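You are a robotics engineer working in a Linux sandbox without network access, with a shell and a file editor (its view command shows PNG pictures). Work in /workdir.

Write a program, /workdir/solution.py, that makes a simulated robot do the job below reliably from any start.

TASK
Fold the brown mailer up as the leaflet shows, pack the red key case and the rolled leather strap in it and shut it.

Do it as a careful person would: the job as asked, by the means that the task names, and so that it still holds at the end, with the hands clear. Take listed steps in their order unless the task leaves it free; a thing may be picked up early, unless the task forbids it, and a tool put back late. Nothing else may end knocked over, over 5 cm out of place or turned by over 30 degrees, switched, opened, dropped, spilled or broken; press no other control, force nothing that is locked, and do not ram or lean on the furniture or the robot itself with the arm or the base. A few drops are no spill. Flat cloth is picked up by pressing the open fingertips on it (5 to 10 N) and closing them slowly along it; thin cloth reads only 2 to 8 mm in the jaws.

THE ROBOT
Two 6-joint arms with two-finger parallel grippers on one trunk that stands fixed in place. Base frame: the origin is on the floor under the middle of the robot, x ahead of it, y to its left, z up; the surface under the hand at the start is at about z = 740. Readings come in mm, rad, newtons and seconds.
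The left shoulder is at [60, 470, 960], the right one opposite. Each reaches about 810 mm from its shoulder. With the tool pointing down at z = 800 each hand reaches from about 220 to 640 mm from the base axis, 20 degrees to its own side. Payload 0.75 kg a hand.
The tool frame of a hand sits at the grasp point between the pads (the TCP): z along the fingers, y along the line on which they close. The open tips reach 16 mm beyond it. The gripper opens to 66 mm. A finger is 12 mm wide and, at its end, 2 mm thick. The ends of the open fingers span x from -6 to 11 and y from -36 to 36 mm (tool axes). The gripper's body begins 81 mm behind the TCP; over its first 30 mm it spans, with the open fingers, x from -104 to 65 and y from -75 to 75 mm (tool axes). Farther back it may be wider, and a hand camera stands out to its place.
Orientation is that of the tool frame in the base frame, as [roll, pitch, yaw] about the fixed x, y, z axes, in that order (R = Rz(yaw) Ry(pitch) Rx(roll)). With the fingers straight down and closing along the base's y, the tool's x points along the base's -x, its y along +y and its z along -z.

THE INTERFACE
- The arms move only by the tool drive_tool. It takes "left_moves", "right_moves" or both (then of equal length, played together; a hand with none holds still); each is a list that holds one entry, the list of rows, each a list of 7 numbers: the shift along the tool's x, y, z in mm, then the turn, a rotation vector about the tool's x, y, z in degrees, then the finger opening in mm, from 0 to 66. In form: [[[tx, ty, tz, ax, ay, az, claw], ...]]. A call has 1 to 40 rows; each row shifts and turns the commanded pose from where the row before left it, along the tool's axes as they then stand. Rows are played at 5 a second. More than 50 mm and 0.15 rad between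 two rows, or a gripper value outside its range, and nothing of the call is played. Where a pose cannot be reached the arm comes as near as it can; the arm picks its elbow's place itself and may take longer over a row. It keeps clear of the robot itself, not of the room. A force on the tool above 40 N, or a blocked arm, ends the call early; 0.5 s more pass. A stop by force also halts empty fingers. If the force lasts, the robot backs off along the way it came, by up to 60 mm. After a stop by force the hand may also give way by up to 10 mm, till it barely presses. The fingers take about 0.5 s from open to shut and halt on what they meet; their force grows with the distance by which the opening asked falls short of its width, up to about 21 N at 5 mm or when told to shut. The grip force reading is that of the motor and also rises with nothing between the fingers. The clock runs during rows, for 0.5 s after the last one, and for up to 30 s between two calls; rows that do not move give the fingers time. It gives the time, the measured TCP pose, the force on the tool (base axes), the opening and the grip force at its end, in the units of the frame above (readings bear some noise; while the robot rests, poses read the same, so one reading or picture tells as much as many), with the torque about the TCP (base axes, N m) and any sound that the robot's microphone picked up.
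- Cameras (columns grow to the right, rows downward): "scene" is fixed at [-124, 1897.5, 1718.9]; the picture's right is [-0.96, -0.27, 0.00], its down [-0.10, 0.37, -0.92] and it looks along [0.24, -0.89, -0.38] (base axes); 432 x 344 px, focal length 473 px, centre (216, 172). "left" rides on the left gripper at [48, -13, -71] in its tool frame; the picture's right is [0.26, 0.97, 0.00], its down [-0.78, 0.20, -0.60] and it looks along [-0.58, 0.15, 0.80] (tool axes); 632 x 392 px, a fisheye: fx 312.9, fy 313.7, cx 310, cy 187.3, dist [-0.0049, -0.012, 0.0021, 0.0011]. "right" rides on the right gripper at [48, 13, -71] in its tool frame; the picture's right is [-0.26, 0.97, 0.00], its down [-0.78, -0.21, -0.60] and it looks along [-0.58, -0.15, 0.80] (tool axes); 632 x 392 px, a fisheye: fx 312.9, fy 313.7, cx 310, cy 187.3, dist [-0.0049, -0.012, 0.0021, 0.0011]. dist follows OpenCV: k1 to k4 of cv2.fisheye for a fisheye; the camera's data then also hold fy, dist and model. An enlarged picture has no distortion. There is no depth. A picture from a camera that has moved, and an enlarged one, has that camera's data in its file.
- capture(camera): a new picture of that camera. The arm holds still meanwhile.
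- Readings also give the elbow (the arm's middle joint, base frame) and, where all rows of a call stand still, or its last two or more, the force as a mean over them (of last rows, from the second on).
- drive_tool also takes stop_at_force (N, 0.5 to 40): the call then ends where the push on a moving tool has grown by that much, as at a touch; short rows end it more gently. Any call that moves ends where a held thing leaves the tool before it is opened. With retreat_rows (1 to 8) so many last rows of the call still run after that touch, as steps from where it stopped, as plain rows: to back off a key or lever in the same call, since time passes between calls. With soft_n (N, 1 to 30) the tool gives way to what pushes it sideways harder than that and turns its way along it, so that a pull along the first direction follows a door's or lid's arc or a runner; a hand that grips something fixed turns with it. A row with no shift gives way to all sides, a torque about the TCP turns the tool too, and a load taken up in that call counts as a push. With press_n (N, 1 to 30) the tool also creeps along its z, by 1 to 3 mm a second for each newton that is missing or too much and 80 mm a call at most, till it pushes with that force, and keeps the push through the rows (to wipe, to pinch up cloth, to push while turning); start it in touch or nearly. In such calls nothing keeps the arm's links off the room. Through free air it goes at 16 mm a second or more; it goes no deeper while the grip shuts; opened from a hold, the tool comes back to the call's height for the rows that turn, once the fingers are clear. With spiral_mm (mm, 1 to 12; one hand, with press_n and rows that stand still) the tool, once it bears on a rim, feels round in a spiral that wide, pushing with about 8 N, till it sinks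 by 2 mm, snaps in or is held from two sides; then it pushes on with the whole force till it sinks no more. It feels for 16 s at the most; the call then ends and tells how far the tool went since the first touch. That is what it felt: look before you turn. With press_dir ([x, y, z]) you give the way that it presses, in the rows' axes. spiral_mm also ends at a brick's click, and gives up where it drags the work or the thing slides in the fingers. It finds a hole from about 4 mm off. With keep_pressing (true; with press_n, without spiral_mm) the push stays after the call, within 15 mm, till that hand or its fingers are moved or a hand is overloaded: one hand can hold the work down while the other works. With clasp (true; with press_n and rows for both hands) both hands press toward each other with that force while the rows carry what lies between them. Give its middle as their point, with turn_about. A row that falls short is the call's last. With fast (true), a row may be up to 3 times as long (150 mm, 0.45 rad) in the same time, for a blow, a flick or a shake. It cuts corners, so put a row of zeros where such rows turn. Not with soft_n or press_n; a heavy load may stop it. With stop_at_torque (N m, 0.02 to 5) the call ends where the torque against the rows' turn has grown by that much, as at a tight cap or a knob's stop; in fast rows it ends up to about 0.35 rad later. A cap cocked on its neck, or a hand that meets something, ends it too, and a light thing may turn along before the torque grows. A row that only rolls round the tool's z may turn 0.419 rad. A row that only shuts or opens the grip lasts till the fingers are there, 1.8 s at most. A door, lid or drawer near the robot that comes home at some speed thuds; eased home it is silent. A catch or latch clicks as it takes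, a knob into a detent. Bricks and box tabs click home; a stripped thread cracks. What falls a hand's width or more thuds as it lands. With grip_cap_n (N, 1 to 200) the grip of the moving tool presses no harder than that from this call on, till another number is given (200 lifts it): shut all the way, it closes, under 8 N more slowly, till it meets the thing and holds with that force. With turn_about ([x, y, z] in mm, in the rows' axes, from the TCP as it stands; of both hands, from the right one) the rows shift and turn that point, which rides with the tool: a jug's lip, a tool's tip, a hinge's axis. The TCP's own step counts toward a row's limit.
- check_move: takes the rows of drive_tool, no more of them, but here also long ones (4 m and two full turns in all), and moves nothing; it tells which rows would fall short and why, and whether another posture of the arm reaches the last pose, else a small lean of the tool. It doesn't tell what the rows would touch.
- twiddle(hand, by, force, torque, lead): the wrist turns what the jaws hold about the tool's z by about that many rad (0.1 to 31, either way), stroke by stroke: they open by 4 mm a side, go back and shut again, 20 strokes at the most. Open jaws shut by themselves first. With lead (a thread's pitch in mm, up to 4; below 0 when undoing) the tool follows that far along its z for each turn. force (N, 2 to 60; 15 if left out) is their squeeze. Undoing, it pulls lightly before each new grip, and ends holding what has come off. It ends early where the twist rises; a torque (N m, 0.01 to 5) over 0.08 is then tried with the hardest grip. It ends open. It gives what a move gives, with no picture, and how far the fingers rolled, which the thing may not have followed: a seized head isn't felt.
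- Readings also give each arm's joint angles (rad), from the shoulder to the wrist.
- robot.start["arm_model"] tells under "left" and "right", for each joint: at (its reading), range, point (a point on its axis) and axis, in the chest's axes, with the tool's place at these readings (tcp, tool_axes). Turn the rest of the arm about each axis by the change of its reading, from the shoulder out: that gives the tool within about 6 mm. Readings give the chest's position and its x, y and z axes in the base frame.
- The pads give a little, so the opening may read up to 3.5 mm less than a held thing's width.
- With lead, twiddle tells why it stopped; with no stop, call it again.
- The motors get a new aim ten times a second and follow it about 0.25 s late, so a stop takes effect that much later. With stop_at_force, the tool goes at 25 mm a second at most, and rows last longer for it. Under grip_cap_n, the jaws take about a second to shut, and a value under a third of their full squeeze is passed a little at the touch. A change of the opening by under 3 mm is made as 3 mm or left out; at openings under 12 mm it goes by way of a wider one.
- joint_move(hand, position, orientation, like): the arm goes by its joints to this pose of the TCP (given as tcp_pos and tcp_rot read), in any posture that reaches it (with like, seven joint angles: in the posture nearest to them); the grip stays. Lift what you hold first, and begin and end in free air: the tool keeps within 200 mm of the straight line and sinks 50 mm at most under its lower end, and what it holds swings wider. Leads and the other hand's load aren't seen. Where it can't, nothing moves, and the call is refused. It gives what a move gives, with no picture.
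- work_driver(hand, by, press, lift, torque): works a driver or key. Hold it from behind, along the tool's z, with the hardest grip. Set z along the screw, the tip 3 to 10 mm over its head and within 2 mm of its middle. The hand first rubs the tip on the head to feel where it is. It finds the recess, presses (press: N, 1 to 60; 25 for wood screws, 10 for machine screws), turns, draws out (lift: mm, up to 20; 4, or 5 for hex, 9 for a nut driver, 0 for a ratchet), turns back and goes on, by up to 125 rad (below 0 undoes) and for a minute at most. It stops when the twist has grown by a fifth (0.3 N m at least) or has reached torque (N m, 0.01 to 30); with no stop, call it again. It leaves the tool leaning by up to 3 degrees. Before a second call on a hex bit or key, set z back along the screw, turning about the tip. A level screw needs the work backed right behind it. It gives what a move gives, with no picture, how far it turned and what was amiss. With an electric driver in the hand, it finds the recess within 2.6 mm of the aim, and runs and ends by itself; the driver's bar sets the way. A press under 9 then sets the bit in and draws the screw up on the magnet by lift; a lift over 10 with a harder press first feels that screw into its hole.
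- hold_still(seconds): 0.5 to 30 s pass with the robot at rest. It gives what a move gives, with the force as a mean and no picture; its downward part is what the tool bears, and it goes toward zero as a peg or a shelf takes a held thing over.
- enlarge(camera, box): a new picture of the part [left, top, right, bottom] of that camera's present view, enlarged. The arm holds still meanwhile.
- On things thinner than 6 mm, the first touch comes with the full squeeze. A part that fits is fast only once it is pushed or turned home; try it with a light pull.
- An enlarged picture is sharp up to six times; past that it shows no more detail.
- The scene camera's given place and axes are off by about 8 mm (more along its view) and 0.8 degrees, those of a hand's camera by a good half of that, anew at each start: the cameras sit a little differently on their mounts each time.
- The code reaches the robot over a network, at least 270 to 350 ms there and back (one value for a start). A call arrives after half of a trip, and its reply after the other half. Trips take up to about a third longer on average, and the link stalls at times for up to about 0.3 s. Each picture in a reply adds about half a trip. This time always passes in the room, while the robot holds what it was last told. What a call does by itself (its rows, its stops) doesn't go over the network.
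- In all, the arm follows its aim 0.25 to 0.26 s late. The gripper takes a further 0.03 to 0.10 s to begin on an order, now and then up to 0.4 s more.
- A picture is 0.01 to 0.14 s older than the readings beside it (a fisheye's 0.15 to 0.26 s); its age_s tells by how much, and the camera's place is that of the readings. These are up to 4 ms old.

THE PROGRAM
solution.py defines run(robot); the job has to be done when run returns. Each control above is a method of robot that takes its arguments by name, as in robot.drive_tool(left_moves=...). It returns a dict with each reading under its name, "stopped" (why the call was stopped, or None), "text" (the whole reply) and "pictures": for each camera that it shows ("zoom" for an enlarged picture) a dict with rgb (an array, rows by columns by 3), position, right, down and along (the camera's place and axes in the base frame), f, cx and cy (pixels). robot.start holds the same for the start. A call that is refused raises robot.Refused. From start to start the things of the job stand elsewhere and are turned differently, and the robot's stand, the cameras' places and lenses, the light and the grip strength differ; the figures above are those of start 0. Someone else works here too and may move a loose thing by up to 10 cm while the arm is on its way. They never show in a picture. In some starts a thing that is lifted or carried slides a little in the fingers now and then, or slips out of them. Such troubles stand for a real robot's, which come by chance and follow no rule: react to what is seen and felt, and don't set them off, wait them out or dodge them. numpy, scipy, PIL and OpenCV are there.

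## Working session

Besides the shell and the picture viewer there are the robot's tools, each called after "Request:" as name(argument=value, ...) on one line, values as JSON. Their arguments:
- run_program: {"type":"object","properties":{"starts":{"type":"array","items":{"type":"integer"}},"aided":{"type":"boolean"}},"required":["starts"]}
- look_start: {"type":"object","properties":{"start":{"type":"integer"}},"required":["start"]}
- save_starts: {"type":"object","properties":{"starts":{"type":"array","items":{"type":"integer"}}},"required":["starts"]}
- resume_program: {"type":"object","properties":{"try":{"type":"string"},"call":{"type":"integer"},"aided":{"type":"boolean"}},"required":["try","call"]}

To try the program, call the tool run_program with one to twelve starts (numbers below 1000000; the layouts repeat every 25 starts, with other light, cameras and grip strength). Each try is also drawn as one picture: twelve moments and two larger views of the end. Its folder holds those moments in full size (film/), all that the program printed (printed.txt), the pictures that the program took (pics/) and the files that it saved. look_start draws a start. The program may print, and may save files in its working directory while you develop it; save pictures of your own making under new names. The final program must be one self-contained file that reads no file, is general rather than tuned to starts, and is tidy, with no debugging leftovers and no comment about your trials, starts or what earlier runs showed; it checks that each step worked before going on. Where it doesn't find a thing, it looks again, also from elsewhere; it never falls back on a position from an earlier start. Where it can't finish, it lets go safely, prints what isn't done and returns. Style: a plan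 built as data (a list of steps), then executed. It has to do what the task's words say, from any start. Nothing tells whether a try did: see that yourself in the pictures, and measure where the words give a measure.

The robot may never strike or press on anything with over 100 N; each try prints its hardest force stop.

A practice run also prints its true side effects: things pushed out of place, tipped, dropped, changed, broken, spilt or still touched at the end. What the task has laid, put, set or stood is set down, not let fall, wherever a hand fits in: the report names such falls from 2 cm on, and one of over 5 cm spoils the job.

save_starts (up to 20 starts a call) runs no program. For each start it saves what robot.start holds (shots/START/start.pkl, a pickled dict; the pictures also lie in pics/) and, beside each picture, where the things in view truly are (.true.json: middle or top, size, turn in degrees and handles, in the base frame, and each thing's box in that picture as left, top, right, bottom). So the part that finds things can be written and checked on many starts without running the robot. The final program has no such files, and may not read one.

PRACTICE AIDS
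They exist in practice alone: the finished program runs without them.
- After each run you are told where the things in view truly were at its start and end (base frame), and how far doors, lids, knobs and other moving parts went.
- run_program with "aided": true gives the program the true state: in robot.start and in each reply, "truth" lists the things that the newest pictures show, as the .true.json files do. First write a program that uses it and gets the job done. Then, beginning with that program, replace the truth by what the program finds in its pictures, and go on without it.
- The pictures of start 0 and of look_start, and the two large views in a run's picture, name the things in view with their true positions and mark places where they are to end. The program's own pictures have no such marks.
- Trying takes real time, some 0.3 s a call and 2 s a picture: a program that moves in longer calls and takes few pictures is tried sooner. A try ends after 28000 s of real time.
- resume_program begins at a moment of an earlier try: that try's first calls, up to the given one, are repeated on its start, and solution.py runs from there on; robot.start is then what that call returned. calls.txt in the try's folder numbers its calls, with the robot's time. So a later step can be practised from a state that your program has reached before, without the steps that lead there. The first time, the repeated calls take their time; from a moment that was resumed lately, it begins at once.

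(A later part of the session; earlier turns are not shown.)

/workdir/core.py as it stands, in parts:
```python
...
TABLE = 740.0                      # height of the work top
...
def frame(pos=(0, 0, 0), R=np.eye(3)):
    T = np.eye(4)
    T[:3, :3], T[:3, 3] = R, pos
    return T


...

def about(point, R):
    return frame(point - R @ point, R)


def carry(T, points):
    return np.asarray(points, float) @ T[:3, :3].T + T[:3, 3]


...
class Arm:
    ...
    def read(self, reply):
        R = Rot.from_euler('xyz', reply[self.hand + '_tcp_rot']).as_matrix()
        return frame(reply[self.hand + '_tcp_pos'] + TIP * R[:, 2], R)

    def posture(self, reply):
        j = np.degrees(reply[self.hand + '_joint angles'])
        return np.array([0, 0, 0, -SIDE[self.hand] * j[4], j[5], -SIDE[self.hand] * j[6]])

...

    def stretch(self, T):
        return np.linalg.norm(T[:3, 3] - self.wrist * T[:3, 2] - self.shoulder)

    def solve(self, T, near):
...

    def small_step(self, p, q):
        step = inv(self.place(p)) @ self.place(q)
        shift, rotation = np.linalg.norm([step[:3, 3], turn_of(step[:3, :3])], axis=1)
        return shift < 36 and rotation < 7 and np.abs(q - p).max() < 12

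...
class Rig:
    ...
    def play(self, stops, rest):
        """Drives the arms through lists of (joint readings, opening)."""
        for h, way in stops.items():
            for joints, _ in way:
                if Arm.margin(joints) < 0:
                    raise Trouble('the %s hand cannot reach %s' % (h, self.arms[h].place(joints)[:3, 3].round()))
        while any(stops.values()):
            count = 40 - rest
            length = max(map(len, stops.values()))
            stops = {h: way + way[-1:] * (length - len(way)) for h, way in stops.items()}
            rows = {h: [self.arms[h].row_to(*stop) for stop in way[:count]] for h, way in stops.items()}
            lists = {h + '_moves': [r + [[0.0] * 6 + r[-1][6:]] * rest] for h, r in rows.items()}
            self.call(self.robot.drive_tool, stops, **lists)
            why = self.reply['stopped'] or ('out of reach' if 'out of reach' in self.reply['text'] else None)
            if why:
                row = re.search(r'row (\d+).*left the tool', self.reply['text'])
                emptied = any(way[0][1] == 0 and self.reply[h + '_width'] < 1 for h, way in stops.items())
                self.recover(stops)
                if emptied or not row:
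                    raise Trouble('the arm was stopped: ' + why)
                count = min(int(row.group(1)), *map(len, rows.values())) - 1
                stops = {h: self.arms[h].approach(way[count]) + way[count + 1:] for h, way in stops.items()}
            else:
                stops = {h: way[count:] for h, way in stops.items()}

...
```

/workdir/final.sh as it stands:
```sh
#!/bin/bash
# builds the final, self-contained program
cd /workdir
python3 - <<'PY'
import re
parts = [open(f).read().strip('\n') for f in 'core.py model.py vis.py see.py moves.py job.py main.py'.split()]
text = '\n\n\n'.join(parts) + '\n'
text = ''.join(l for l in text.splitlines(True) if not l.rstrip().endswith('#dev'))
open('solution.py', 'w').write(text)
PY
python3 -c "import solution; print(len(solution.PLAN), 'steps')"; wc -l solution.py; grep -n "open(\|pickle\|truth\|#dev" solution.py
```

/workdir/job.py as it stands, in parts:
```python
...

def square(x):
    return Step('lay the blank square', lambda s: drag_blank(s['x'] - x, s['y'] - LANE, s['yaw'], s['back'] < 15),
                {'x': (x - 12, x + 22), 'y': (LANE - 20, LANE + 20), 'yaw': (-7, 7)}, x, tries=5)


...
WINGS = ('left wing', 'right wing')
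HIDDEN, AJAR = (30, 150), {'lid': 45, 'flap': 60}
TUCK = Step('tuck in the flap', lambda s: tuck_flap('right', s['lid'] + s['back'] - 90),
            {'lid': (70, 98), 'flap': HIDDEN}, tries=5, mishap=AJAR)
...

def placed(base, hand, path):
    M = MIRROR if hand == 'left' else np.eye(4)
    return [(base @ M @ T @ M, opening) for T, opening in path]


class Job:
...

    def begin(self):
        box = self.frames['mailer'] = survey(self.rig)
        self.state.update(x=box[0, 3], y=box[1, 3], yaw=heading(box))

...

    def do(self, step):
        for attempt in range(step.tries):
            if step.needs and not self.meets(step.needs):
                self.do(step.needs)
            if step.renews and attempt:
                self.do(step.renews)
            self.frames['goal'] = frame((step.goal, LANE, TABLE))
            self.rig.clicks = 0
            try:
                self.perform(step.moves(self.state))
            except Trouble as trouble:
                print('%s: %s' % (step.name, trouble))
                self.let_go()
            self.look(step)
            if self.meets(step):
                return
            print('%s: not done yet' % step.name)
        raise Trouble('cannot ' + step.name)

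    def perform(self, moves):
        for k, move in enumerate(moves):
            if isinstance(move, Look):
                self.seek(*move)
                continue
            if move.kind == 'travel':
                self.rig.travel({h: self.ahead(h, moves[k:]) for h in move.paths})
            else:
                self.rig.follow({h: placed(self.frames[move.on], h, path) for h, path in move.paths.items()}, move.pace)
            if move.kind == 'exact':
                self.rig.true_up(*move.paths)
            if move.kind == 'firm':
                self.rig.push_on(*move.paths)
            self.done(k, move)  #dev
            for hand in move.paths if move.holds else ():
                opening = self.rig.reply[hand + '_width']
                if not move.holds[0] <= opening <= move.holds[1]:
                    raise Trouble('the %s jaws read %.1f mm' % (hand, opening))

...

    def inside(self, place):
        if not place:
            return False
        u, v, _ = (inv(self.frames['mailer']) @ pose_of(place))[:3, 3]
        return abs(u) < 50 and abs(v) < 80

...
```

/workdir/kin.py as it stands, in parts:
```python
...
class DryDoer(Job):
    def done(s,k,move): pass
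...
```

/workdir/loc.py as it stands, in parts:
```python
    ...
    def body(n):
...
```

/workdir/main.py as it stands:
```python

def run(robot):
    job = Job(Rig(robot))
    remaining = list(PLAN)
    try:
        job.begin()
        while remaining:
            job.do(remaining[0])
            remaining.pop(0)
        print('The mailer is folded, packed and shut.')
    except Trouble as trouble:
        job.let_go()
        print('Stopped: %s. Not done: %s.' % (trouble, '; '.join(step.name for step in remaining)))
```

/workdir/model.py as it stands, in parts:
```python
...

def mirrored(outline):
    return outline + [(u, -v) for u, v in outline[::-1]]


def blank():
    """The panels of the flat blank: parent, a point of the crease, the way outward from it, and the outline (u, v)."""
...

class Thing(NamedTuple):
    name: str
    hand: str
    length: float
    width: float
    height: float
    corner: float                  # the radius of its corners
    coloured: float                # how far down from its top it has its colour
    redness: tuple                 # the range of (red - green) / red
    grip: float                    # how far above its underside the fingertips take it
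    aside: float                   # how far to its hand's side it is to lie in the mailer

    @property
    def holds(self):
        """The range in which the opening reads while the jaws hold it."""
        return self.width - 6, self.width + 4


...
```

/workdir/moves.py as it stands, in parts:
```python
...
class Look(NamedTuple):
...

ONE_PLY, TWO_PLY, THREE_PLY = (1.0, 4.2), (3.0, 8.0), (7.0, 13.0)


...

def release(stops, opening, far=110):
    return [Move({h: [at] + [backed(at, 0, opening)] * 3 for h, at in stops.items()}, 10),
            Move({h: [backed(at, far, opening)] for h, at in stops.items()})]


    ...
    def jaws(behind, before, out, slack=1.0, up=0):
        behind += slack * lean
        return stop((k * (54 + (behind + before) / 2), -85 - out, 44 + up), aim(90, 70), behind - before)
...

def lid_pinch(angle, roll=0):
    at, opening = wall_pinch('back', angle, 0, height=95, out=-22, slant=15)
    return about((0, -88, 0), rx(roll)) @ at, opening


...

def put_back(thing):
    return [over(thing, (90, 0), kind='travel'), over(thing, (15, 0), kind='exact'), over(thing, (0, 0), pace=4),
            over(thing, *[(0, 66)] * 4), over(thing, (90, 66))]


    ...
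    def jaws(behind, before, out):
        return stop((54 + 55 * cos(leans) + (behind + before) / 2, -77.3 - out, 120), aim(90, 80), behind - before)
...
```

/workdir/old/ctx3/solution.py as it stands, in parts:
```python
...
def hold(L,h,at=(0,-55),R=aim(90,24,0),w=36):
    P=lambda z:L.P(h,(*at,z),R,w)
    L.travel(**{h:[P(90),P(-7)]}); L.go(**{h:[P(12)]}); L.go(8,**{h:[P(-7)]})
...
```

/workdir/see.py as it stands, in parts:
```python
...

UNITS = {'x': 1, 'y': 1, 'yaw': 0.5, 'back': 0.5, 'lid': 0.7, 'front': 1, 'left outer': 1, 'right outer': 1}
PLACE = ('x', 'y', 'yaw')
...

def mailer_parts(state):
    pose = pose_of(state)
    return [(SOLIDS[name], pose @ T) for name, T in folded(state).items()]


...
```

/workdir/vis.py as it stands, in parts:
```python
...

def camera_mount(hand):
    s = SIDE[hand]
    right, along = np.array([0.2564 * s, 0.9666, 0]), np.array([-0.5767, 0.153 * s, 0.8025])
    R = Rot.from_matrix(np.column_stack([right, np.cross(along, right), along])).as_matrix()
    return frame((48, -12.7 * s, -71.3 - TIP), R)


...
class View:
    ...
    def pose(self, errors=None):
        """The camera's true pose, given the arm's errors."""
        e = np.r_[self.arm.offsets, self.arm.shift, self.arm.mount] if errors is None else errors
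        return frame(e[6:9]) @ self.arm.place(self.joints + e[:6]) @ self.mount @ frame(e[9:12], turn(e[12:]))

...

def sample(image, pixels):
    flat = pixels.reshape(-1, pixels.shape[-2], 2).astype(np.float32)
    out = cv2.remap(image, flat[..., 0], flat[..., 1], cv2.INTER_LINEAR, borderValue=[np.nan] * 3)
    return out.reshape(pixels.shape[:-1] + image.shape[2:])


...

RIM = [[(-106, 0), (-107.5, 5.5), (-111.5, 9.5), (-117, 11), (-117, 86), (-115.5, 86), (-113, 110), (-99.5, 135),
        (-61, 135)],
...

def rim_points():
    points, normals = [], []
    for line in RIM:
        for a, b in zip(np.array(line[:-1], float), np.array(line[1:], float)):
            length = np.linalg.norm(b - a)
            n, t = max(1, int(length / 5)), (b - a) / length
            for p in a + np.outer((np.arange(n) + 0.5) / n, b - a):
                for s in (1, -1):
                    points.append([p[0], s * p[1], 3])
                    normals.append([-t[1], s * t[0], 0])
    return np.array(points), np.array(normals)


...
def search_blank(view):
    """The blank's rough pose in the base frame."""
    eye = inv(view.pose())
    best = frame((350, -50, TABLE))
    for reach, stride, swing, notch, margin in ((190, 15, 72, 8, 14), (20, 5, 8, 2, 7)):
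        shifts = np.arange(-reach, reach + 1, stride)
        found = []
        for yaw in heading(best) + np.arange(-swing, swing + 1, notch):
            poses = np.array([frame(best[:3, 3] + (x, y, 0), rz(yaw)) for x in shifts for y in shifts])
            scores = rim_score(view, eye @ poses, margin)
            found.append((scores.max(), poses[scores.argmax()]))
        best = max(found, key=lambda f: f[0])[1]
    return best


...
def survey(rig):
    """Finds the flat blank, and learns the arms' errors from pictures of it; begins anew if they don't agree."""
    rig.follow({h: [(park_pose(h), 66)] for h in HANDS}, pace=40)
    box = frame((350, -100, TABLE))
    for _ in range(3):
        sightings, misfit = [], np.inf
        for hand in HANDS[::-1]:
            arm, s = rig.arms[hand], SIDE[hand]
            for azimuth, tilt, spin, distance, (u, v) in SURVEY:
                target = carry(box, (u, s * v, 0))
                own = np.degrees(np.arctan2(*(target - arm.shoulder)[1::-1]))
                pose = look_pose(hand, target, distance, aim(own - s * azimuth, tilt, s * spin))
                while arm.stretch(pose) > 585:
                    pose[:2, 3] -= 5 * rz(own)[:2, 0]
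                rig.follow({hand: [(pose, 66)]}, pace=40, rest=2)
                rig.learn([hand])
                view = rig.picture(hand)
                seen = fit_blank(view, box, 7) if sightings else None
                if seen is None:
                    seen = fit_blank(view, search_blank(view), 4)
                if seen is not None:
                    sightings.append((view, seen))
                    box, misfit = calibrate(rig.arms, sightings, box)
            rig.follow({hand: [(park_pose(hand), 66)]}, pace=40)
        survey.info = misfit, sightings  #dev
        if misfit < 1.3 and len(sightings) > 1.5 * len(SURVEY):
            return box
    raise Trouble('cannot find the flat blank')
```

```bash
cd /workdir && cat > /tmp/ed.py <<'EOF'
def sub(path, old, new):
    s = open(path).read()
    assert s.count(old) == 1, (path, old, s.count(old))
    open(path, 'w').write(s.replace(old, new))

# core
sub('core.py', '''def about(point, R):
''', '''def about(point, R):
    """The motion that turns about a point."""
''')
sub('core.py', '''def carry(T, points):
''', '''def carry(T, points):
    """Points moved by a pose."""
''')
sub('core.py', '''    def posture(self, reply):
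''', '''    def posture(self, reply):
        """The wrist's angles in a reply, as far as needed to tell its posture."""
''')
sub('core.py', '''    def stretch(self, T):
''', '''    def stretch(self, T):
        """How far the wrist is from the shoulder at a pose."""
''')
sub('core.py', '''    def small_step(self, p, q):
''', '''    def small_step(self, p, q):
        """Whether one row easily takes the arm from one set of joint readings to another."""
''')
sub('core.py', '''        """Drives the arms through lists of (joint readings, opening)."""
''', '''        """Drives the arms through lists of (joint readings, opening); goes on where card has merely left the jaws."""
''')
# model
sub('model.py', '''def mirrored(outline):
''', '''def mirrored(outline):
    """A whole outline from its left half."""
''')
sub('model.py', '''class Thing(NamedTuple):
''', '''class Thing(NamedTuple):
    """A thing to be packed, and the hand that does so."""
''')
# vis
sub('vis.py', '''def camera_mount(hand):
''', '''def camera_mount(hand):
    """The pose of a hand's camera, seen from the fingertips."""
''')
sub('vis.py', '''def sample(image, pixels):
''', '''def sample(image, pixels):
    """An image's values at pixels; NaN outside it."""
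''')
sub('vis.py', '''RIM = [[(-106, 0)''', '''WORK_AREA = frame((350, -100, TABLE))       # the search for the blank spreads out from here
# The left half of the blank's outline, where the table shows beside it
RIM = [[(-106, 0)''')
sub('vis.py', '''def rim_points():
''', '''def rim_points():
    """Points all round the blank's outline, and the way outward at each."""
''')
sub('vis.py', '''    best = frame((350, -50, TABLE))
''', '''    best = WORK_AREA
''')
sub('vis.py', '''    box = frame((350, -100, TABLE))
''', '''    box = WORK_AREA
''')
# see
sub('see.py', '''UNITS = {'x': 1,''', '''# The size of a step in each entry of a state; 2 where none is given
UNITS = {'x': 1,''')
sub('see.py', '''def mailer_parts(state):
''', '''def mailer_parts(state):
    """The mailer's panels, as (solid, pose)."""
''')
# moves
sub('moves.py', '''ONE_PLY, TWO_PLY, THREE_PLY = (1.0, 4.2), (3.0, 8.0), (7.0, 13.0)
''', '''ONE_PLY, TWO_PLY, THREE_PLY = (1.0, 4.2), (3.0, 8.0), (7.0, 13.0)      # what the jaws read on so many layers of card
''')
sub('moves.py', '''def release(stops, opening, far=110):
''', '''def release(stops, opening, far=110):
    """Hands open at their stops, and draw back along their fingers' line."""
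''')
sub('moves.py', '''def lid_pinch(angle, roll=0):
''', '''def lid_pinch(angle, roll=0):
    """The jaws on the side of the standing lid; a roll tips the mailer, so that its far side leaves the table."""
''')
sub('moves.py', '''def put_back(thing):
''', '''def put_back(thing):
    """Sets a thing down where it was found."""
''')
# job
sub('job.py', '''def square(x):
''', '''def square(x):
    """The step that lays the blank square to the robot, so far ahead of it."""
''')
sub('job.py', '''HIDDEN, AJAR = (30, 150), {'lid': 45, 'flap': 60}
''', '''HIDDEN = (30, 150)                 # a flap that is tucked in doesn't show its angle
AJAR = {'lid': 45, 'flap': 60}     # how the lid springs back when the flap has missed
''')
sub('job.py', '''def placed(base, hand, path):
''', '''def placed(base, hand, path):
    """A path in the base frame, mirrored for the left hand."""
''')
sub('job.py', '''    def begin(self):
''', '''    def begin(self):
        """Finds the flat blank."""
''')
sub('job.py', '''    def do(self, step):
''', '''    def do(self, step):
        """Tries a step until the pictures show that it is done."""
''')
sub('job.py', '''    def perform(self, moves):
''', '''    def perform(self, moves):
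        """Makes moves and looks in turn, and checks what the jaws hold."""
''')
sub('job.py', '''    def inside(self, place):
''', '''    def inside(self, place):
        """Whether a thing was found within the mailer's walls."""
''')
sub('main.py', '''def run(robot):
''', '''def run(robot):
    """Carries out the plan; whatever stops it, the hands let go and the steps that are left are printed."""
''')
sub('main.py', 'except Trouble as trouble:', 'except Exception as trouble:')
EOF
python3 /tmp/ed.py && ./final.sh && awk 'length > 120 {print FILENAME": "FNR": "$0}' solution.py; diff <(python3 - <<'EOF'
import ast
def strip(p):
    t=ast.parse(open(p).read())
    for n in ast.walk(t):
        if isinstance(n,(ast.FunctionDef,ast.ClassDef,ast.Module)) and ast.get_docstring(n): n.body=n.body[1:]
    return ast.unparse(t)
print(strip('old/final_v1.py'))
EOF
) <(python3 - <<'EOF'
import ast
def strip(p):
    t=ast.parse(open(p).read())
    for n in ast.walk(t):
        if isinstance(n,(ast.FunctionDef,ast.ClassDef,ast.Module)) and ast.get_docstring(n): n.body=n.body[1:]
    return ast.unparse(t)
print(strip('solution.py'))
EOF
); python3 - <<'EOF'
import ast, re, collections
src=open('/workdir/solution.py').read()
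t=ast.parse(src)
defs=[n.name for n in ast.walk(t) if isinstance(n,(ast.FunctionDef,ast.ClassDef))]+[x.id for n in t.body if isinstance(n,ast.Assign) for tt in n.targets for x in ast.walk(tt) if isinstance(x,ast.Name)]
uses=collections.Counter([n.id for n in ast.walk(t) if isinstance(n,ast.Name) and isinstance(n.ctx,ast.Load)]+[n.attr for n in ast.walk(t) if isinstance(n,ast.Attribute)])
print('unused:', [d for d in defs if not uses[d] and not d.startswith('__')])
for n in t.body:
    if isinstance(n,(ast.Import,ast.ImportFrom)):
        for a in n.names:
            if not uses[a.asname or a.name]: print('unused import', a.name)
EOF
grep -n "lid_pinch(upright, 5)" -B2 -A3 solution.py
```

```text
19 steps
1454 solution.py
428a429
> WORK_AREA = frame((350, -100, TABLE))
454c455
<     best = frame((350, -50, TABLE))
---
>     best = WORK_AREA
522c523
<     box = frame((350, -100, TABLE))
---
>     box = WORK_AREA
939c940,941
< HIDDEN, AJAR = ((30, 150), {'lid': 45, 'flap': 60})
---
> HIDDEN = (30, 150)
> AJAR = {'lid': 45, 'flap': 60}
1092c1094
<     except Trouble as trouble:
---
>     except Exception as trouble:
unused: ['run']
1034-        lift = [pad(r, a, 2) for r, a in ((118, 15), (114, 30), (110, 45), (108, 60), (108, 72), (108, 85))]
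1035-        moves += [Move({hand: [pad(150, 0, 90)]}, kind='travel'),
1036:                  Move({holder: [lid_pinch(upright, 5)]}),
1037-                  Move({hand: [pad(145, 0, 5)]}, kind='exact'),
1038-                  Move({hand: [pad(121, 0, 4)]}, 8),
1039-                  Move({hand: [pad(120, 4, 4)], holder: [lid_pinch(upright)]}, 8),
```

```bash
cd /workdir && cp solution.py old/final_v2.py
```

```text
(no output)
```

Request:
run_program(starts=[124,2049,3020,4001,50004,61005,72011,83002,194016,405017,716007,927023])

```text
start 124: the program ran to its end; ended at 1076 s after 474 calls; force stops 0; side effects: none; picture: runs/077_start124/film.png
truly, at the start (base frame, mm): brown mailer middle [314.0, -87.0, 741.0], turned -84.0 degrees; red key case middle [360.0, -377.0, 748.0], turned -26.0 degrees; brown mailer inside top [318.0, -86.0, 743.0], turned -84.0 degrees; rolled leather strap middle [370.0, 283.0, 751.0], turned -90.0 degrees; brown mailer right back ear middle [408.0, -187.0, 741.0], turned to 0.0 degrees (shut 90.0, open 0.0); brown mailer right lid wing middle [492.0, -169.0, 741.0], turned to 0.0 degrees (shut 90.0, open 0.0); brown mailer right inner wall middle [333.0, -275.0, 741.0], turned to 0.0 degrees (shut 90.0, open 0.0); brown mailer right wall top middle [329.0, -241.0, 741.0], turned to 0.0 degrees (shut 90.0, open 0.0); brown mailer right outer wall middle [326.0, -206.0, 741.0], turned to -0.0 degrees (shut 90.0, open 0.0); brown mailer back wall middle [399.0, -78.0, 741.0], turned to -0.0 degrees (shut 90.0, open 0.0); brown mailer lid middle [482.0, -70.0, 741.0], turned to -0.0 degrees (shut 90.0, open 0.0); brown mailer right front ear middle [241.0, -204.0, 741.0], turned to -0.0 degrees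 (shut 90.0, open 0.0); brown mailer left outer wall middle [301.0, 32.0, 741.0], turned to -0.0 degrees (shut 90.0, open 0.0); brown mailer tuck flap middle [562.0, -62.0, 741.0], turned to -0.0 degrees (shut 90.0, open 0.0); brown mailer left wall top middle [298.0, 67.0, 741.0], turned to 0.0 degrees (shut 90.0, open 0.0); mailer leaflet middle [736.0, -150.0, 873.0], turned -89.0 degrees
truly, at the end (base frame, mm): brown mailer right wall top middle [382.0, -98.0, 804.0], turned to 93.2 degrees (shut 90.0, open 0.0); brown mailer left wall top middle [378.0, 72.0, 804.0], turned to 92.3 degrees (shut 90.0, open 0.0); brown mailer right outer wall middle [382.0, -101.0, 773.0], turned to 89.6 degrees (shut 90.0, open 0.0); brown mailer left outer wall middle [378.0, 76.0, 773.0], turned to 89.6 degrees (shut 90.0, open 0.0); brown mailer right lid wing middle [383.0, -89.0, 779.0], turned to 92.8 degrees (shut 90.0, open 0.0); brown mailer left lid wing middle [380.0, 63.0, 779.0], turned to 92.4 degrees (shut 90.0, open 0.0); brown mailer right inner wall middle [382.0, -94.0, 773.0], turned to 86.1 degrees (shut 90.0, open 0.0); brown mailer left inner wall middle [378.0, 69.0, 773.0], turned to 87.1 degrees (shut 90.0, open 0.0); brown mailer front wall middle [326.0, -14.0, 773.0], turned to 89.3 degrees (shut 90.0, open 0.0); brown mailer lid middle [380.0, -13.0, 802.0], turned to 91.4 degrees (shut 90.0, open 0.0)
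truly, parts that move: brown mailer right back ear turns from 90 (shut) to 0 (open) degrees: 0 at the start, -37.4 to 172 on the way, 89.5 at the end; brown mailer right lid wing turns from 90 (shut) to 0 (open) degrees: 0 at the start, -0.1 to 172 on the way, 92.8 at the end; brown mailer right inner wall turns from 90 (shut) to 0 (open) degrees: 0 at the start, 0 to 108.7 on the way, 86.1 at the end; brown mailer right wall top turns from 90 (shut) to 0 (open) degrees: 0 at the start, 0 to 99.2 on the way, 93.2 at the end; brown mailer right outer wall turns from 90 (shut) to 0 (open) degrees: -0 at the start, -0 to 90.5 on the way, 89.6 at the end; brown mailer back wall turns from 90 (shut) to 0 (open) degrees: -0 at the start, -0 to 150 on the way, 91.1 at the end; brown mailer lid turns from 90 (shut) to 0 (open) degrees: -0 at the start, -1.9 to 91.4 on the way, 91.4 at the end; brown mailer right front ear turns from 90 (shut) to 0 (open) degrees: -0 at the start, -37.6 to 172 on the way, 89.5 at the end
roll the left side over its ears: the left jaws read 1.7 mm
roll the left side over its ears: not done yet
The mailer is folded, packed and shut.

start 2049: the program ran to its end; ended at 999 s after 458 calls; force stops 1, the hardest at 45 N; side effects: none; picture: runs/077_start2049/film.png
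truly, at the start (base frame, mm): brown mailer middle [314.0, -87.0, 741.0], turned -84.0 degrees; red key case middle [360.0, -377.0, 748.0], turned -26.0 degrees; brown mailer inside top [318.0, -86.0, 743.0], turned -84.0 degrees; rolled leather strap middle [370.0, 283.0, 751.0], turned -90.0 degrees; brown mailer left wall top middle [298.0, 67.0, 741.0], turned to 0.0 degrees (shut 90.0, open 0.0); brown mailer left back ear middle [386.0, 30.0, 741.0], turned to 0.0 degrees (shut 90.0, open 0.0); brown mailer left outer wall middle [301.0, 32.0, 741.0], turned to -0.0 degrees (shut 90.0, open 0.0); brown mailer left inner wall middle [294.0, 101.0, 741.0], turned to 0.0 degrees (shut 90.0, open 0.0); brown mailer left lid wing middle [472.0, 30.0, 741.0], turned to 0.0 degrees (shut 90.0, open 0.0); brown mailer right wall top middle [329.0, -241.0, 741.0], turned to 0.0 degrees (shut 90.0, open 0.0); brown mailer left front ear middle [219.0, 13.0, 741.0], turned to -0.0 degrees (shut 90.0, open 0.0); brown mailer right inner wall middle [333.0, -275.0, 741.0], turned to 0.0 degrees (shut 90.0, open 0.0); brown mailer right back ear middle [408.0, -187.0, 741.0], turned to 0.0 degrees (shut 90.0, open 0.0); brown mailer right outer wall middle [326.0, -206.0, 741.0], turned to -0.0 degrees (shut 90.0, open 0.0); brown mailer back wall middle [399.0, -78.0, 741.0], turned to -0.0 degrees (shut 90.0, open 0.0); brown mailer right lid wing middle [492.0, -169.0, 741.0], turned to 0.0 degrees (shut 90.0, open 0.0)
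truly, at the end (base frame, mm): brown mailer right wall top middle [375.0, -98.0, 804.0], turned to 93.3 degrees (shut 90.0, open 0.0); brown mailer left wall top middle [376.0, 72.0, 804.0], turned to 92.5 degrees (shut 90.0, open 0.0); brown mailer right outer wall middle [374.0, -102.0, 773.0], turned to 89.6 degrees (shut 90.0, open 0.0); brown mailer right lid wing middle [376.0, -90.0, 779.0], turned to 90.2 degrees (shut 90.0, open 0.0); brown mailer left outer wall middle [376.0, 75.0, 773.0], turned to 89.6 degrees (shut 90.0, open 0.0); brown mailer right inner wall middle [375.0, -95.0, 773.0], turned to 86.0 degrees (shut 90.0, open 0.0); brown mailer left lid wing middle [377.0, 62.0, 779.0], turned to 93.5 degrees (shut 90.0, open 0.0); brown mailer left inner wall middle [376.0, 68.0, 773.0], turned to 86.8 degrees (shut 90.0, open 0.0); brown mailer lid middle [376.0, -13.0, 802.0], turned to 91.4 degrees (shut 90.0, open 0.0); brown mailer front wall middle [321.0, -13.0, 773.0], turned to 89.3 degrees (shut 90.0, open 0.0)
truly, parts that move: brown mailer left wall top turns from 90 (shut) to 0 (open) degrees: 0 at the start, 0 to 94.2 on the way, 92.5 at the end; brown mailer left back ear turns from 90 (shut) to 0 (open) degrees: 0 at the start, -37.2 to 172 on the way, 89.5 at the end; brown mailer left outer wall turns from 90 (shut) to 0 (open) degrees: -0 at the start, -0 to 90.5 on the way, 89.6 at the end; brown mailer left inner wall turns from 90 (shut) to 0 (open) degrees: 0 at the start, 0 to 112 on the way, 86.8 at the end; brown mailer left lid wing turns from 90 (shut) to 0 (open) degrees: 0 at the start, -9.6 to 172 on the way, 93.5 at the end; brown mailer right wall top turns from 90 (shut) to 0 (open) degrees: 0 at the start,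 0 to 99.3 on the way, 93.3 at the end; brown mailer left front ear turns from 90 (shut) to 0 (open) degrees: -0 at the start, -37.1 to 172 on the way, 89.5 at the end; brown mailer right inner wall turns from 90 (shut) to 0 (open) degrees: 0 at the start, 0 to 109.7 on the way, 86 at the end
press the right side home: the arm was stopped: stopped in row 29 (right hand): the force on the tool passed its limit at 45 N (the readings are from after the stop); the commanded pose is now the measured one
The mailer is folded, packed and shut.

start 3020: the program ran to its end; ended at 996 s after 435 calls; force stops 0; side effects: none; picture: runs/077_start3020/film.png
truly, at the start (base frame, mm): brown mailer middle [382.0, -94.0, 741.0], turned -99.0 degrees; red key case middle [352.0, -435.0, 748.0], turned 48.0 degrees; brown mailer inside top [386.0, -95.0, 743.0], turned -99.0 degrees; rolled leather strap middle [370.0, 283.0, 751.0], turned -90.0 degrees; brown mailer left inner wall middle [412.0, 93.0, 741.0], turned to 0.0 degrees (shut 90.0, open 0.0); brown mailer left wall top middle [407.0, 59.0, 741.0], turned to 0.0 degrees (shut 90.0, open 0.0); brown mailer left front ear middle [317.0, 27.0, 741.0], turned to -0.0 degrees (shut 90.0, open 0.0); brown mailer left outer wall middle [402.0, 25.0, 741.0], turned to -0.0 degrees (shut 90.0, open 0.0); brown mailer left back ear middle [483.0, 0.0, 741.0], turned to 0.0 degrees (shut 90.0, open 0.0); brown mailer front wall middle [298.0, -80.0, 741.0], turned to 0.0 degrees (shut 90.0, open 0.0); brown mailer back wall middle [467.0, -107.0, 741.0], turned to -0.0 degrees (shut 90.0, open 0.0); brown mailer left lid wing middle [566.0, -22.0, 741.0], turned to 0.0 degrees (shut 90.0, open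 0.0); brown mailer right inner wall middle [352.0, -281.0, 741.0], turned to 0.0 degrees (shut 90.0, open 0.0); brown mailer right wall top middle [358.0, -247.0, 741.0], turned to 0.0 degrees (shut 90.0, open 0.0); brown mailer right outer wall middle [363.0, -212.0, 741.0], turned to -0.0 degrees (shut 90.0, open 0.0); brown mailer right front ear middle [282.0, -188.0, 741.0], turned to -0.0 degrees (shut 90.0, open 0.0)
truly, at the end (base frame, mm): brown mailer left wall top middle [379.0, 60.0, 804.0], turned to 92.2 degrees (shut 90.0, open 0.0); brown mailer right wall top middle [384.0, -110.0, 804.0], turned to 93.3 degrees (shut 90.0, open 0.0); brown mailer left outer wall middle [379.0, 64.0, 773.0], turned to 89.6 degrees (shut 90.0, open 0.0); brown mailer right outer wall middle [384.0, -113.0, 773.0], turned to 89.6 degrees (shut 90.0, open 0.0); brown mailer left lid wing middle [380.0, 51.0, 779.0], turned to 92.8 degrees (shut 90.0, open 0.0); brown mailer left inner wall middle [379.0, 56.0, 773.0], turned to 87.1 degrees (shut 90.0, open 0.0); brown mailer right lid wing middle [385.0, -101.0, 779.0], turned to 93.4 degrees (shut 90.0, open 0.0); brown mailer right inner wall middle [384.0, -106.0, 773.0], turned to 86.1 degrees (shut 90.0, open 0.0); brown mailer front wall middle [327.0, -27.0, 773.0], turned to 89.2 degrees (shut 90.0, open 0.0); brown mailer lid middle [382.0, -25.0, 802.0], turned to 91.3 degrees (shut 90.0, open 0.0)
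truly, parts that move: brown mailer left inner wall turns from 90 (shut) to 0 (open) degrees: 0 at the start, 0 to 111.8 on the way, 87.1 at the end; brown mailer left wall top turns from 90 (shut) to 0 (open) degrees: 0 at the start, 0 to 94.2 on the way, 92.2 at the end; brown mailer left front ear turns from 90 (shut) to 0 (open) degrees: -0 at the start, -37.5 to 172 on the way, 89.5 at the end; brown mailer left outer wall turns from 90 (shut) to 0 (open) degrees: -0 at the start, -0 to 90.5 on the way, 89.6 at the end; brown mailer left back ear turns from 90 (shut) to 0 (open) degrees: 0 at the start, -37.1 to 172 on the way, 89.5 at the end; brown mailer front wall turns from 90 (shut) to 0 (open) degrees: 0 at the start, 0 to 150 on the way, 89.2 at the end; brown mailer back wall turns from 90 (shut) to 0 (open) degrees: -0 at the start, -0 to 138.9 on the way, 91.2 at the end; brown mailer left lid wing turns from 90 (shut) to 0 (open) degrees: 0 at the start, -11.6 to 172 on the way, 92.8 at the end
The mailer is folded, packed and shut.

start 4001: the program ran to its end; ended at 992 s after 435 calls; force stops 0; side effects: none; picture: runs/077_start4001/film.png
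truly, at the start (base frame, mm): brown mailer middle [312.0, -113.0, 741.0], turned -57.0 degrees; red key case middle [307.0, -436.0, 748.0], turned -81.0 degrees; brown mailer inside top [315.0, -111.0, 743.0], turned -57.0 degrees; rolled leather strap middle [320.0, 283.0, 751.0], turned -90.0 degrees; brown mailer left back ear middle [323.0, 24.0, 741.0], turned to 0.0 degrees (shut 90.0, open 0.0); brown mailer left lid wing middle [400.0, 63.0, 741.0], turned to 0.0 degrees (shut 90.0, open 0.0); brown mailer back wall middle [384.0, -67.0, 741.0], turned to -0.0 degrees (shut 90.0, open 0.0); brown mailer left outer wall middle [247.0, -12.0, 741.0], turned to -0.0 degrees (shut 90.0, open 0.0); brown mailer lid middle [454.0, -21.0, 741.0], turned to -0.0 degrees (shut 90.0, open 0.0); brown mailer left wall top middle [228.0, 17.0, 741.0], turned to 0.0 degrees (shut 90.0, open 0.0); brown mailer left inner wall middle [209.0, 46.0, 741.0], turned to 0.0 degrees (shut 90.0, open 0.0); brown mailer right wall top middle [396.0, -243.0, 741.0], turned to 0.0 degrees (shut 90.0, open 0.0); brown mailer right inner wall middle [415.0, -272.0, 741.0], turned to 0.0 degrees (shut 90.0, open 0.0); brown mailer right outer wall middle [377.0, -214.0, 741.0], turned to -0.0 degrees (shut 90.0, open 0.0); brown mailer tuck flap middle [522.0, 22.0, 741.0], turned to -0.0 degrees (shut 90.0, open 0.0); brown mailer right front ear middle [300.0, -250.0, 741.0], turned to -0.0 degrees (shut 90.0, open 0.0)
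truly, at the end (base frame, mm): brown mailer right wall top middle [379.0, -93.0, 804.0], turned to 93.2 degrees (shut 90.0, open 0.0); brown mailer left wall top middle [387.0, 77.0, 804.0], turned to 92.4 degrees (shut 90.0, open 0.0); brown mailer right outer wall middle [378.0, -97.0, 773.0], turned to 89.6 degrees (shut 90.0, open 0.0); brown mailer right lid wing middle [380.0, -84.0, 779.0], turned to 92.5 degrees (shut 90.0, open 0.0); brown mailer right inner wall middle [379.0, -90.0, 773.0], turned to 86.1 degrees (shut 90.0, open 0.0); brown mailer left outer wall middle [388.0, 80.0, 773.0], turned to 89.6 degrees (shut 90.0, open 0.0); brown mailer left lid wing middle [388.0, 67.0, 779.0], turned to 93.5 degrees (shut 90.0, open 0.0); brown mailer left inner wall middle [387.0, 73.0, 773.0], turned to 87.0 degrees (shut 90.0, open 0.0); brown mailer front wall middle [329.0, -5.0, 773.0], turned to 89.2 degrees (shut 90.0, open 0.0); brown mailer lid middle [383.0, -8.0, 802.0], turned to 91.4 degrees (shut 90.0, open 0.0)
truly, parts that move: brown mailer left back ear turns from 90 (shut) to 0 (open) degrees: 0 at the start, -36.9 to 172 on the way, 89.5 at the end; brown mailer left lid wing turns from 90 (shut) to 0 (open) degrees: 0 at the start, -8.8 to 172 on the way, 93.5 at the end; brown mailer back wall turns from 90 (shut) to 0 (open) degrees: -0 at the start, -0 to 149.8 on the way, 91.2 at the end; brown mailer left outer wall turns from 90 (shut) to 0 (open) degrees: -0 at the start, -0 to 90.5 on the way, 89.6 at the end; brown mailer lid turns from 90 (shut) to 0 (open) degrees: -0 at the start, -1.6 to 91.4 on the way, 91.4 at the end; brown mailer left wall top turns from 90 (shut) to 0 (open) degrees: 0 at the start, 0 to 94.2 on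 the way, 92.4 at the end; brown mailer left inner wall turns from 90 (shut) to 0 (open) degrees: 0 at the start, 0 to 112.4 on the way, 87 at the end; brown mailer right wall top turns from 90 (shut) to 0 (open) degrees: 0 at the start, 0 to 99.2 on the way, 93.2 at the end
The mailer is folded, packed and shut.

start 50004: the program ran to its end; ended at 999 s after 449 calls; force stops 0; side effects: none; picture: runs/077_start50004/film.png
truly, at the start (base frame, mm): brown mailer middle [367.0, -118.0, 741.0], turned -107.0 degrees; red key case middle [349.0, -371.0, 748.0], turned -9.0 degrees; brown mailer inside top [370.0, -120.0, 743.0], turned -107.0 degrees; rolled leather strap middle [370.0, 283.0, 751.0], turned -90.0 degrees; brown mailer right lid wing middle [500.0, -263.0, 741.0], turned to 0.0 degrees (shut 90.0, open 0.0); brown mailer right back ear middle [416.0, -247.0, 741.0], turned to 0.0 degrees (shut 90.0, open 0.0); brown mailer right inner wall middle [312.0, -300.0, 741.0], turned to 0.0 degrees (shut 90.0, open 0.0); brown mailer right wall top middle [322.0, -267.0, 741.0], turned to 0.0 degrees (shut 90.0, open 0.0); brown mailer right outer wall middle [332.0, -233.0, 741.0], turned to -0.0 degrees (shut 90.0, open 0.0); brown mailer left front ear middle [317.0, 10.0, 741.0], turned to -0.0 degrees (shut 90.0, open 0.0); brown mailer lid middle [529.0, -167.0, 741.0], turned to -0.0 degrees (shut 90.0, open 0.0); brown mailer left wall top middle [411.0, 30.0, 741.0], turned to 0.0 degrees (shut 90.0, open 0.0); brown mailer left outer wall middle [401.0, -3.0, 741.0], turned to -0.0 degrees (shut 90.0, open 0.0); brown mailer left inner wall middle [421.0, 63.0, 741.0], turned to 0.0 degrees (shut 90.0, open 0.0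); brown mailer back wall middle [449.0, -143.0, 741.0], turned to -0.0 degrees (shut 90.0, open 0.0); brown mailer tuck flap middle [606.0, -190.0, 741.0], turned to -0.0 degrees (shut 90.0, open 0.0)
truly, at the end (base frame, mm): brown mailer right wall top middle [384.0, -107.0, 804.0], turned to 93.3 degrees (shut 90.0, open 0.0); brown mailer left wall top middle [386.0, 63.0, 804.0], turned to 92.1 degrees (shut 90.0, open 0.0); brown mailer right outer wall middle [384.0, -110.0, 773.0], turned to 89.6 degrees (shut 90.0, open 0.0); brown mailer left outer wall middle [386.0, 67.0, 773.0], turned to 89.6 degrees (shut 90.0, open 0.0); brown mailer right lid wing middle [386.0, -97.0, 779.0], turned to 93.2 degrees (shut 90.0, open 0.0); brown mailer right inner wall middle [384.0, -103.0, 773.0], turned to 86.0 degrees (shut 90.0, open 0.0); brown mailer left lid wing middle [387.0, 54.0, 779.0], turned to 92.6 degrees (shut 90.0, open 0.0); brown mailer left inner wall middle [386.0, 60.0, 773.0], turned to 87.3 degrees (shut 90.0, open 0.0); brown mailer lid middle [386.0, -22.0, 802.0], turned to 91.4 degrees (shut 90.0, open 0.0); brown mailer front wall middle [331.0, -21.0, 773.0], turned to 89.3 degrees (shut 90.0, open 0.0)
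truly, parts that move: brown mailer right lid wing turns from 90 (shut) to 0 (open) degrees: 0 at the start, 0 to 172 on the way, 93.2 at the end; brown mailer right back ear turns from 90 (shut) to 0 (open) degrees: 0 at the start, -37.4 to 172 on the way, 89.5 at the end; brown mailer right inner wall turns from 90 (shut) to 0 (open) degrees: 0 at the start, 0 to 109.4 on the way, 86 at the end; brown mailer right wall top turns from 90 (shut) to 0 (open) degrees: 0 at the start, 0 to 99.2 on the way, 93.3 at the end; brown mailer right outer wall turns from 90 (shut) to 0 (open) degrees: -0 at the start, -0 to 90.5 on the way, 89.6 at the end; brown mailer left front ear turns from 90 (shut) to 0 (open) degrees: -0 at the start, -37.9 to 172 on the way, 89.5 at the end; brown mailer lid turns from 90 (shut) to 0 (open) degrees: -0 at the start, -2 to 91.4 on the way, 91.4 at the end; brown mailer left wall top turns from 90 (shut) to 0 (open) degrees: 0 at the start, 0 to 94.2 on the way, 92.1 at the end
The mailer is folded, packed and shut.

start 61005: the program ran to its end; ended at 1001 s after 444 calls; force stops 0; side effects: none; picture: runs/077_start61005/film.png
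truly, at the start (base frame, mm): brown mailer middle [310.0, -104.0, 741.0], turned -97.0 degrees; red key case middle [397.0, -346.0, 748.0], turned 103.0 degrees; brown mailer inside top [314.0, -105.0, 743.0], turned -97.0 degrees; rolled leather strap middle [370.0, 283.0, 751.0], turned -90.0 degrees; brown mailer left wall top middle [330.0, 50.0, 741.0], turned to 0.0 degrees (shut 90.0, open 0.0); brown mailer left inner wall middle [335.0, 84.0, 741.0], turned to 0.0 degrees (shut 90.0, open 0.0); brown mailer left outer wall middle [326.0, 15.0, 741.0], turned to -0.0 degrees (shut 90.0, open 0.0); brown mailer left back ear middle [408.0, -7.0, 741.0], turned to 0.0 degrees (shut 90.0, open 0.0); brown mailer left front ear middle [241.0, 15.0, 741.0], turned to -0.0 degrees (shut 90.0, open 0.0); brown mailer left lid wing middle [492.0, -26.0, 741.0], turned to 0.0 degrees (shut 90.0, open 0.0); brown mailer right back ear middle [380.0, -223.0, 741.0], turned to 0.0 degrees (shut 90.0, open 0.0); brown mailer back wall middle [395.0, -115.0, 741.0], turned to -0.0 degrees (shut 90.0, open 0.0); brown mailer right outer wall middle [295.0, -223.0, 741.0], turned to -0.0 degrees (shut 90.0, open 0.0); brown mailer right wall top middle [291.0, -258.0, 741.0], turned to 0.0 degrees (shut 90.0, open 0.0); brown mailer front wall middle [226.0, -93.0, 741.0], turned to 0.0 degrees (shut 90.0, open 0.0); brown mailer right inner wall middle [286.0, -292.0, 741.0], turned to 0.0 degrees (shut 90.0, open 0.0)
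truly, at the end (base frame, mm): brown mailer right wall top middle [376.0, -96.0, 804.0], turned to 93.3 degrees (shut 90.0, open 0.0); brown mailer left wall top middle [378.0, 74.0, 804.0], turned to 92.3 degrees (shut 90.0, open 0.0); brown mailer right outer wall middle [376.0, -100.0, 773.0], turned to 89.6 degrees (shut 90.0, open 0.0); brown mailer right lid wing middle [378.0, -86.0, 779.0], turned to 94.2 degrees (shut 90.0, open 0.0); brown mailer right inner wall middle [376.0, -92.0, 773.0], turned to 86.0 degrees (shut 90.0, open 0.0); brown mailer left outer wall middle [378.0, 78.0, 773.0], turned to 89.6 degrees (shut 90.0, open 0.0); brown mailer left lid wing middle [379.0, 64.0, 779.0], turned to 94.0 degrees (shut 90.0, open 0.0); brown mailer left inner wall middle [378.0, 70.0, 773.0], turned to 87.0 degrees (shut 90.0, open 0.0); brown mailer lid middle [378.0, -11.0, 802.0], turned to 91.5 degrees (shut 90.0, open 0.0); brown mailer front wall middle [323.0, -10.0, 773.0], turned to 89.3 degrees (shut 90.0, open 0.0)
truly, parts that move: brown mailer left wall top turns from 90 (shut) to 0 (open) degrees: 0 at the start, 0 to 94.2 on the way, 92.3 at the end; brown mailer left inner wall turns from 90 (shut) to 0 (open) degrees: 0 at the start, 0 to 115.9 on the way, 87 at the end; brown mailer left outer wall turns from 90 (shut) to 0 (open) degrees: -0 at the start, -0 to 90.5 on the way, 89.6 at the end; brown mailer left back ear turns from 90 (shut) to 0 (open) degrees: 0 at the start, -37.4 to 172 on the way, 89.5 at the end; brown mailer left front ear turns from 90 (shut) to 0 (open) degrees: -0 at the start, -37.3 to 172 on the way, 89.5 at the end; brown mailer left lid wing turns from 90 (shut) to 0 (open) degrees: 0 at the start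, -16.7 to 172 on the way, 94 at the end; brown mailer right back ear turns from 90 (shut) to 0 (open) degrees: 0 at the start, -37.2 to 172 on the way, 89.5 at the end; brown mailer back wall turns from 90 (shut) to 0 (open) degrees: -0 at the start, -0 to 150.1 on the way, 91.1 at the end
The mailer is folded, packed and shut.

start 72011: the program ran to its end; ended at 1030 s after 435 calls; force stops 0; side effects: none; picture: runs/077_start72011/film.png
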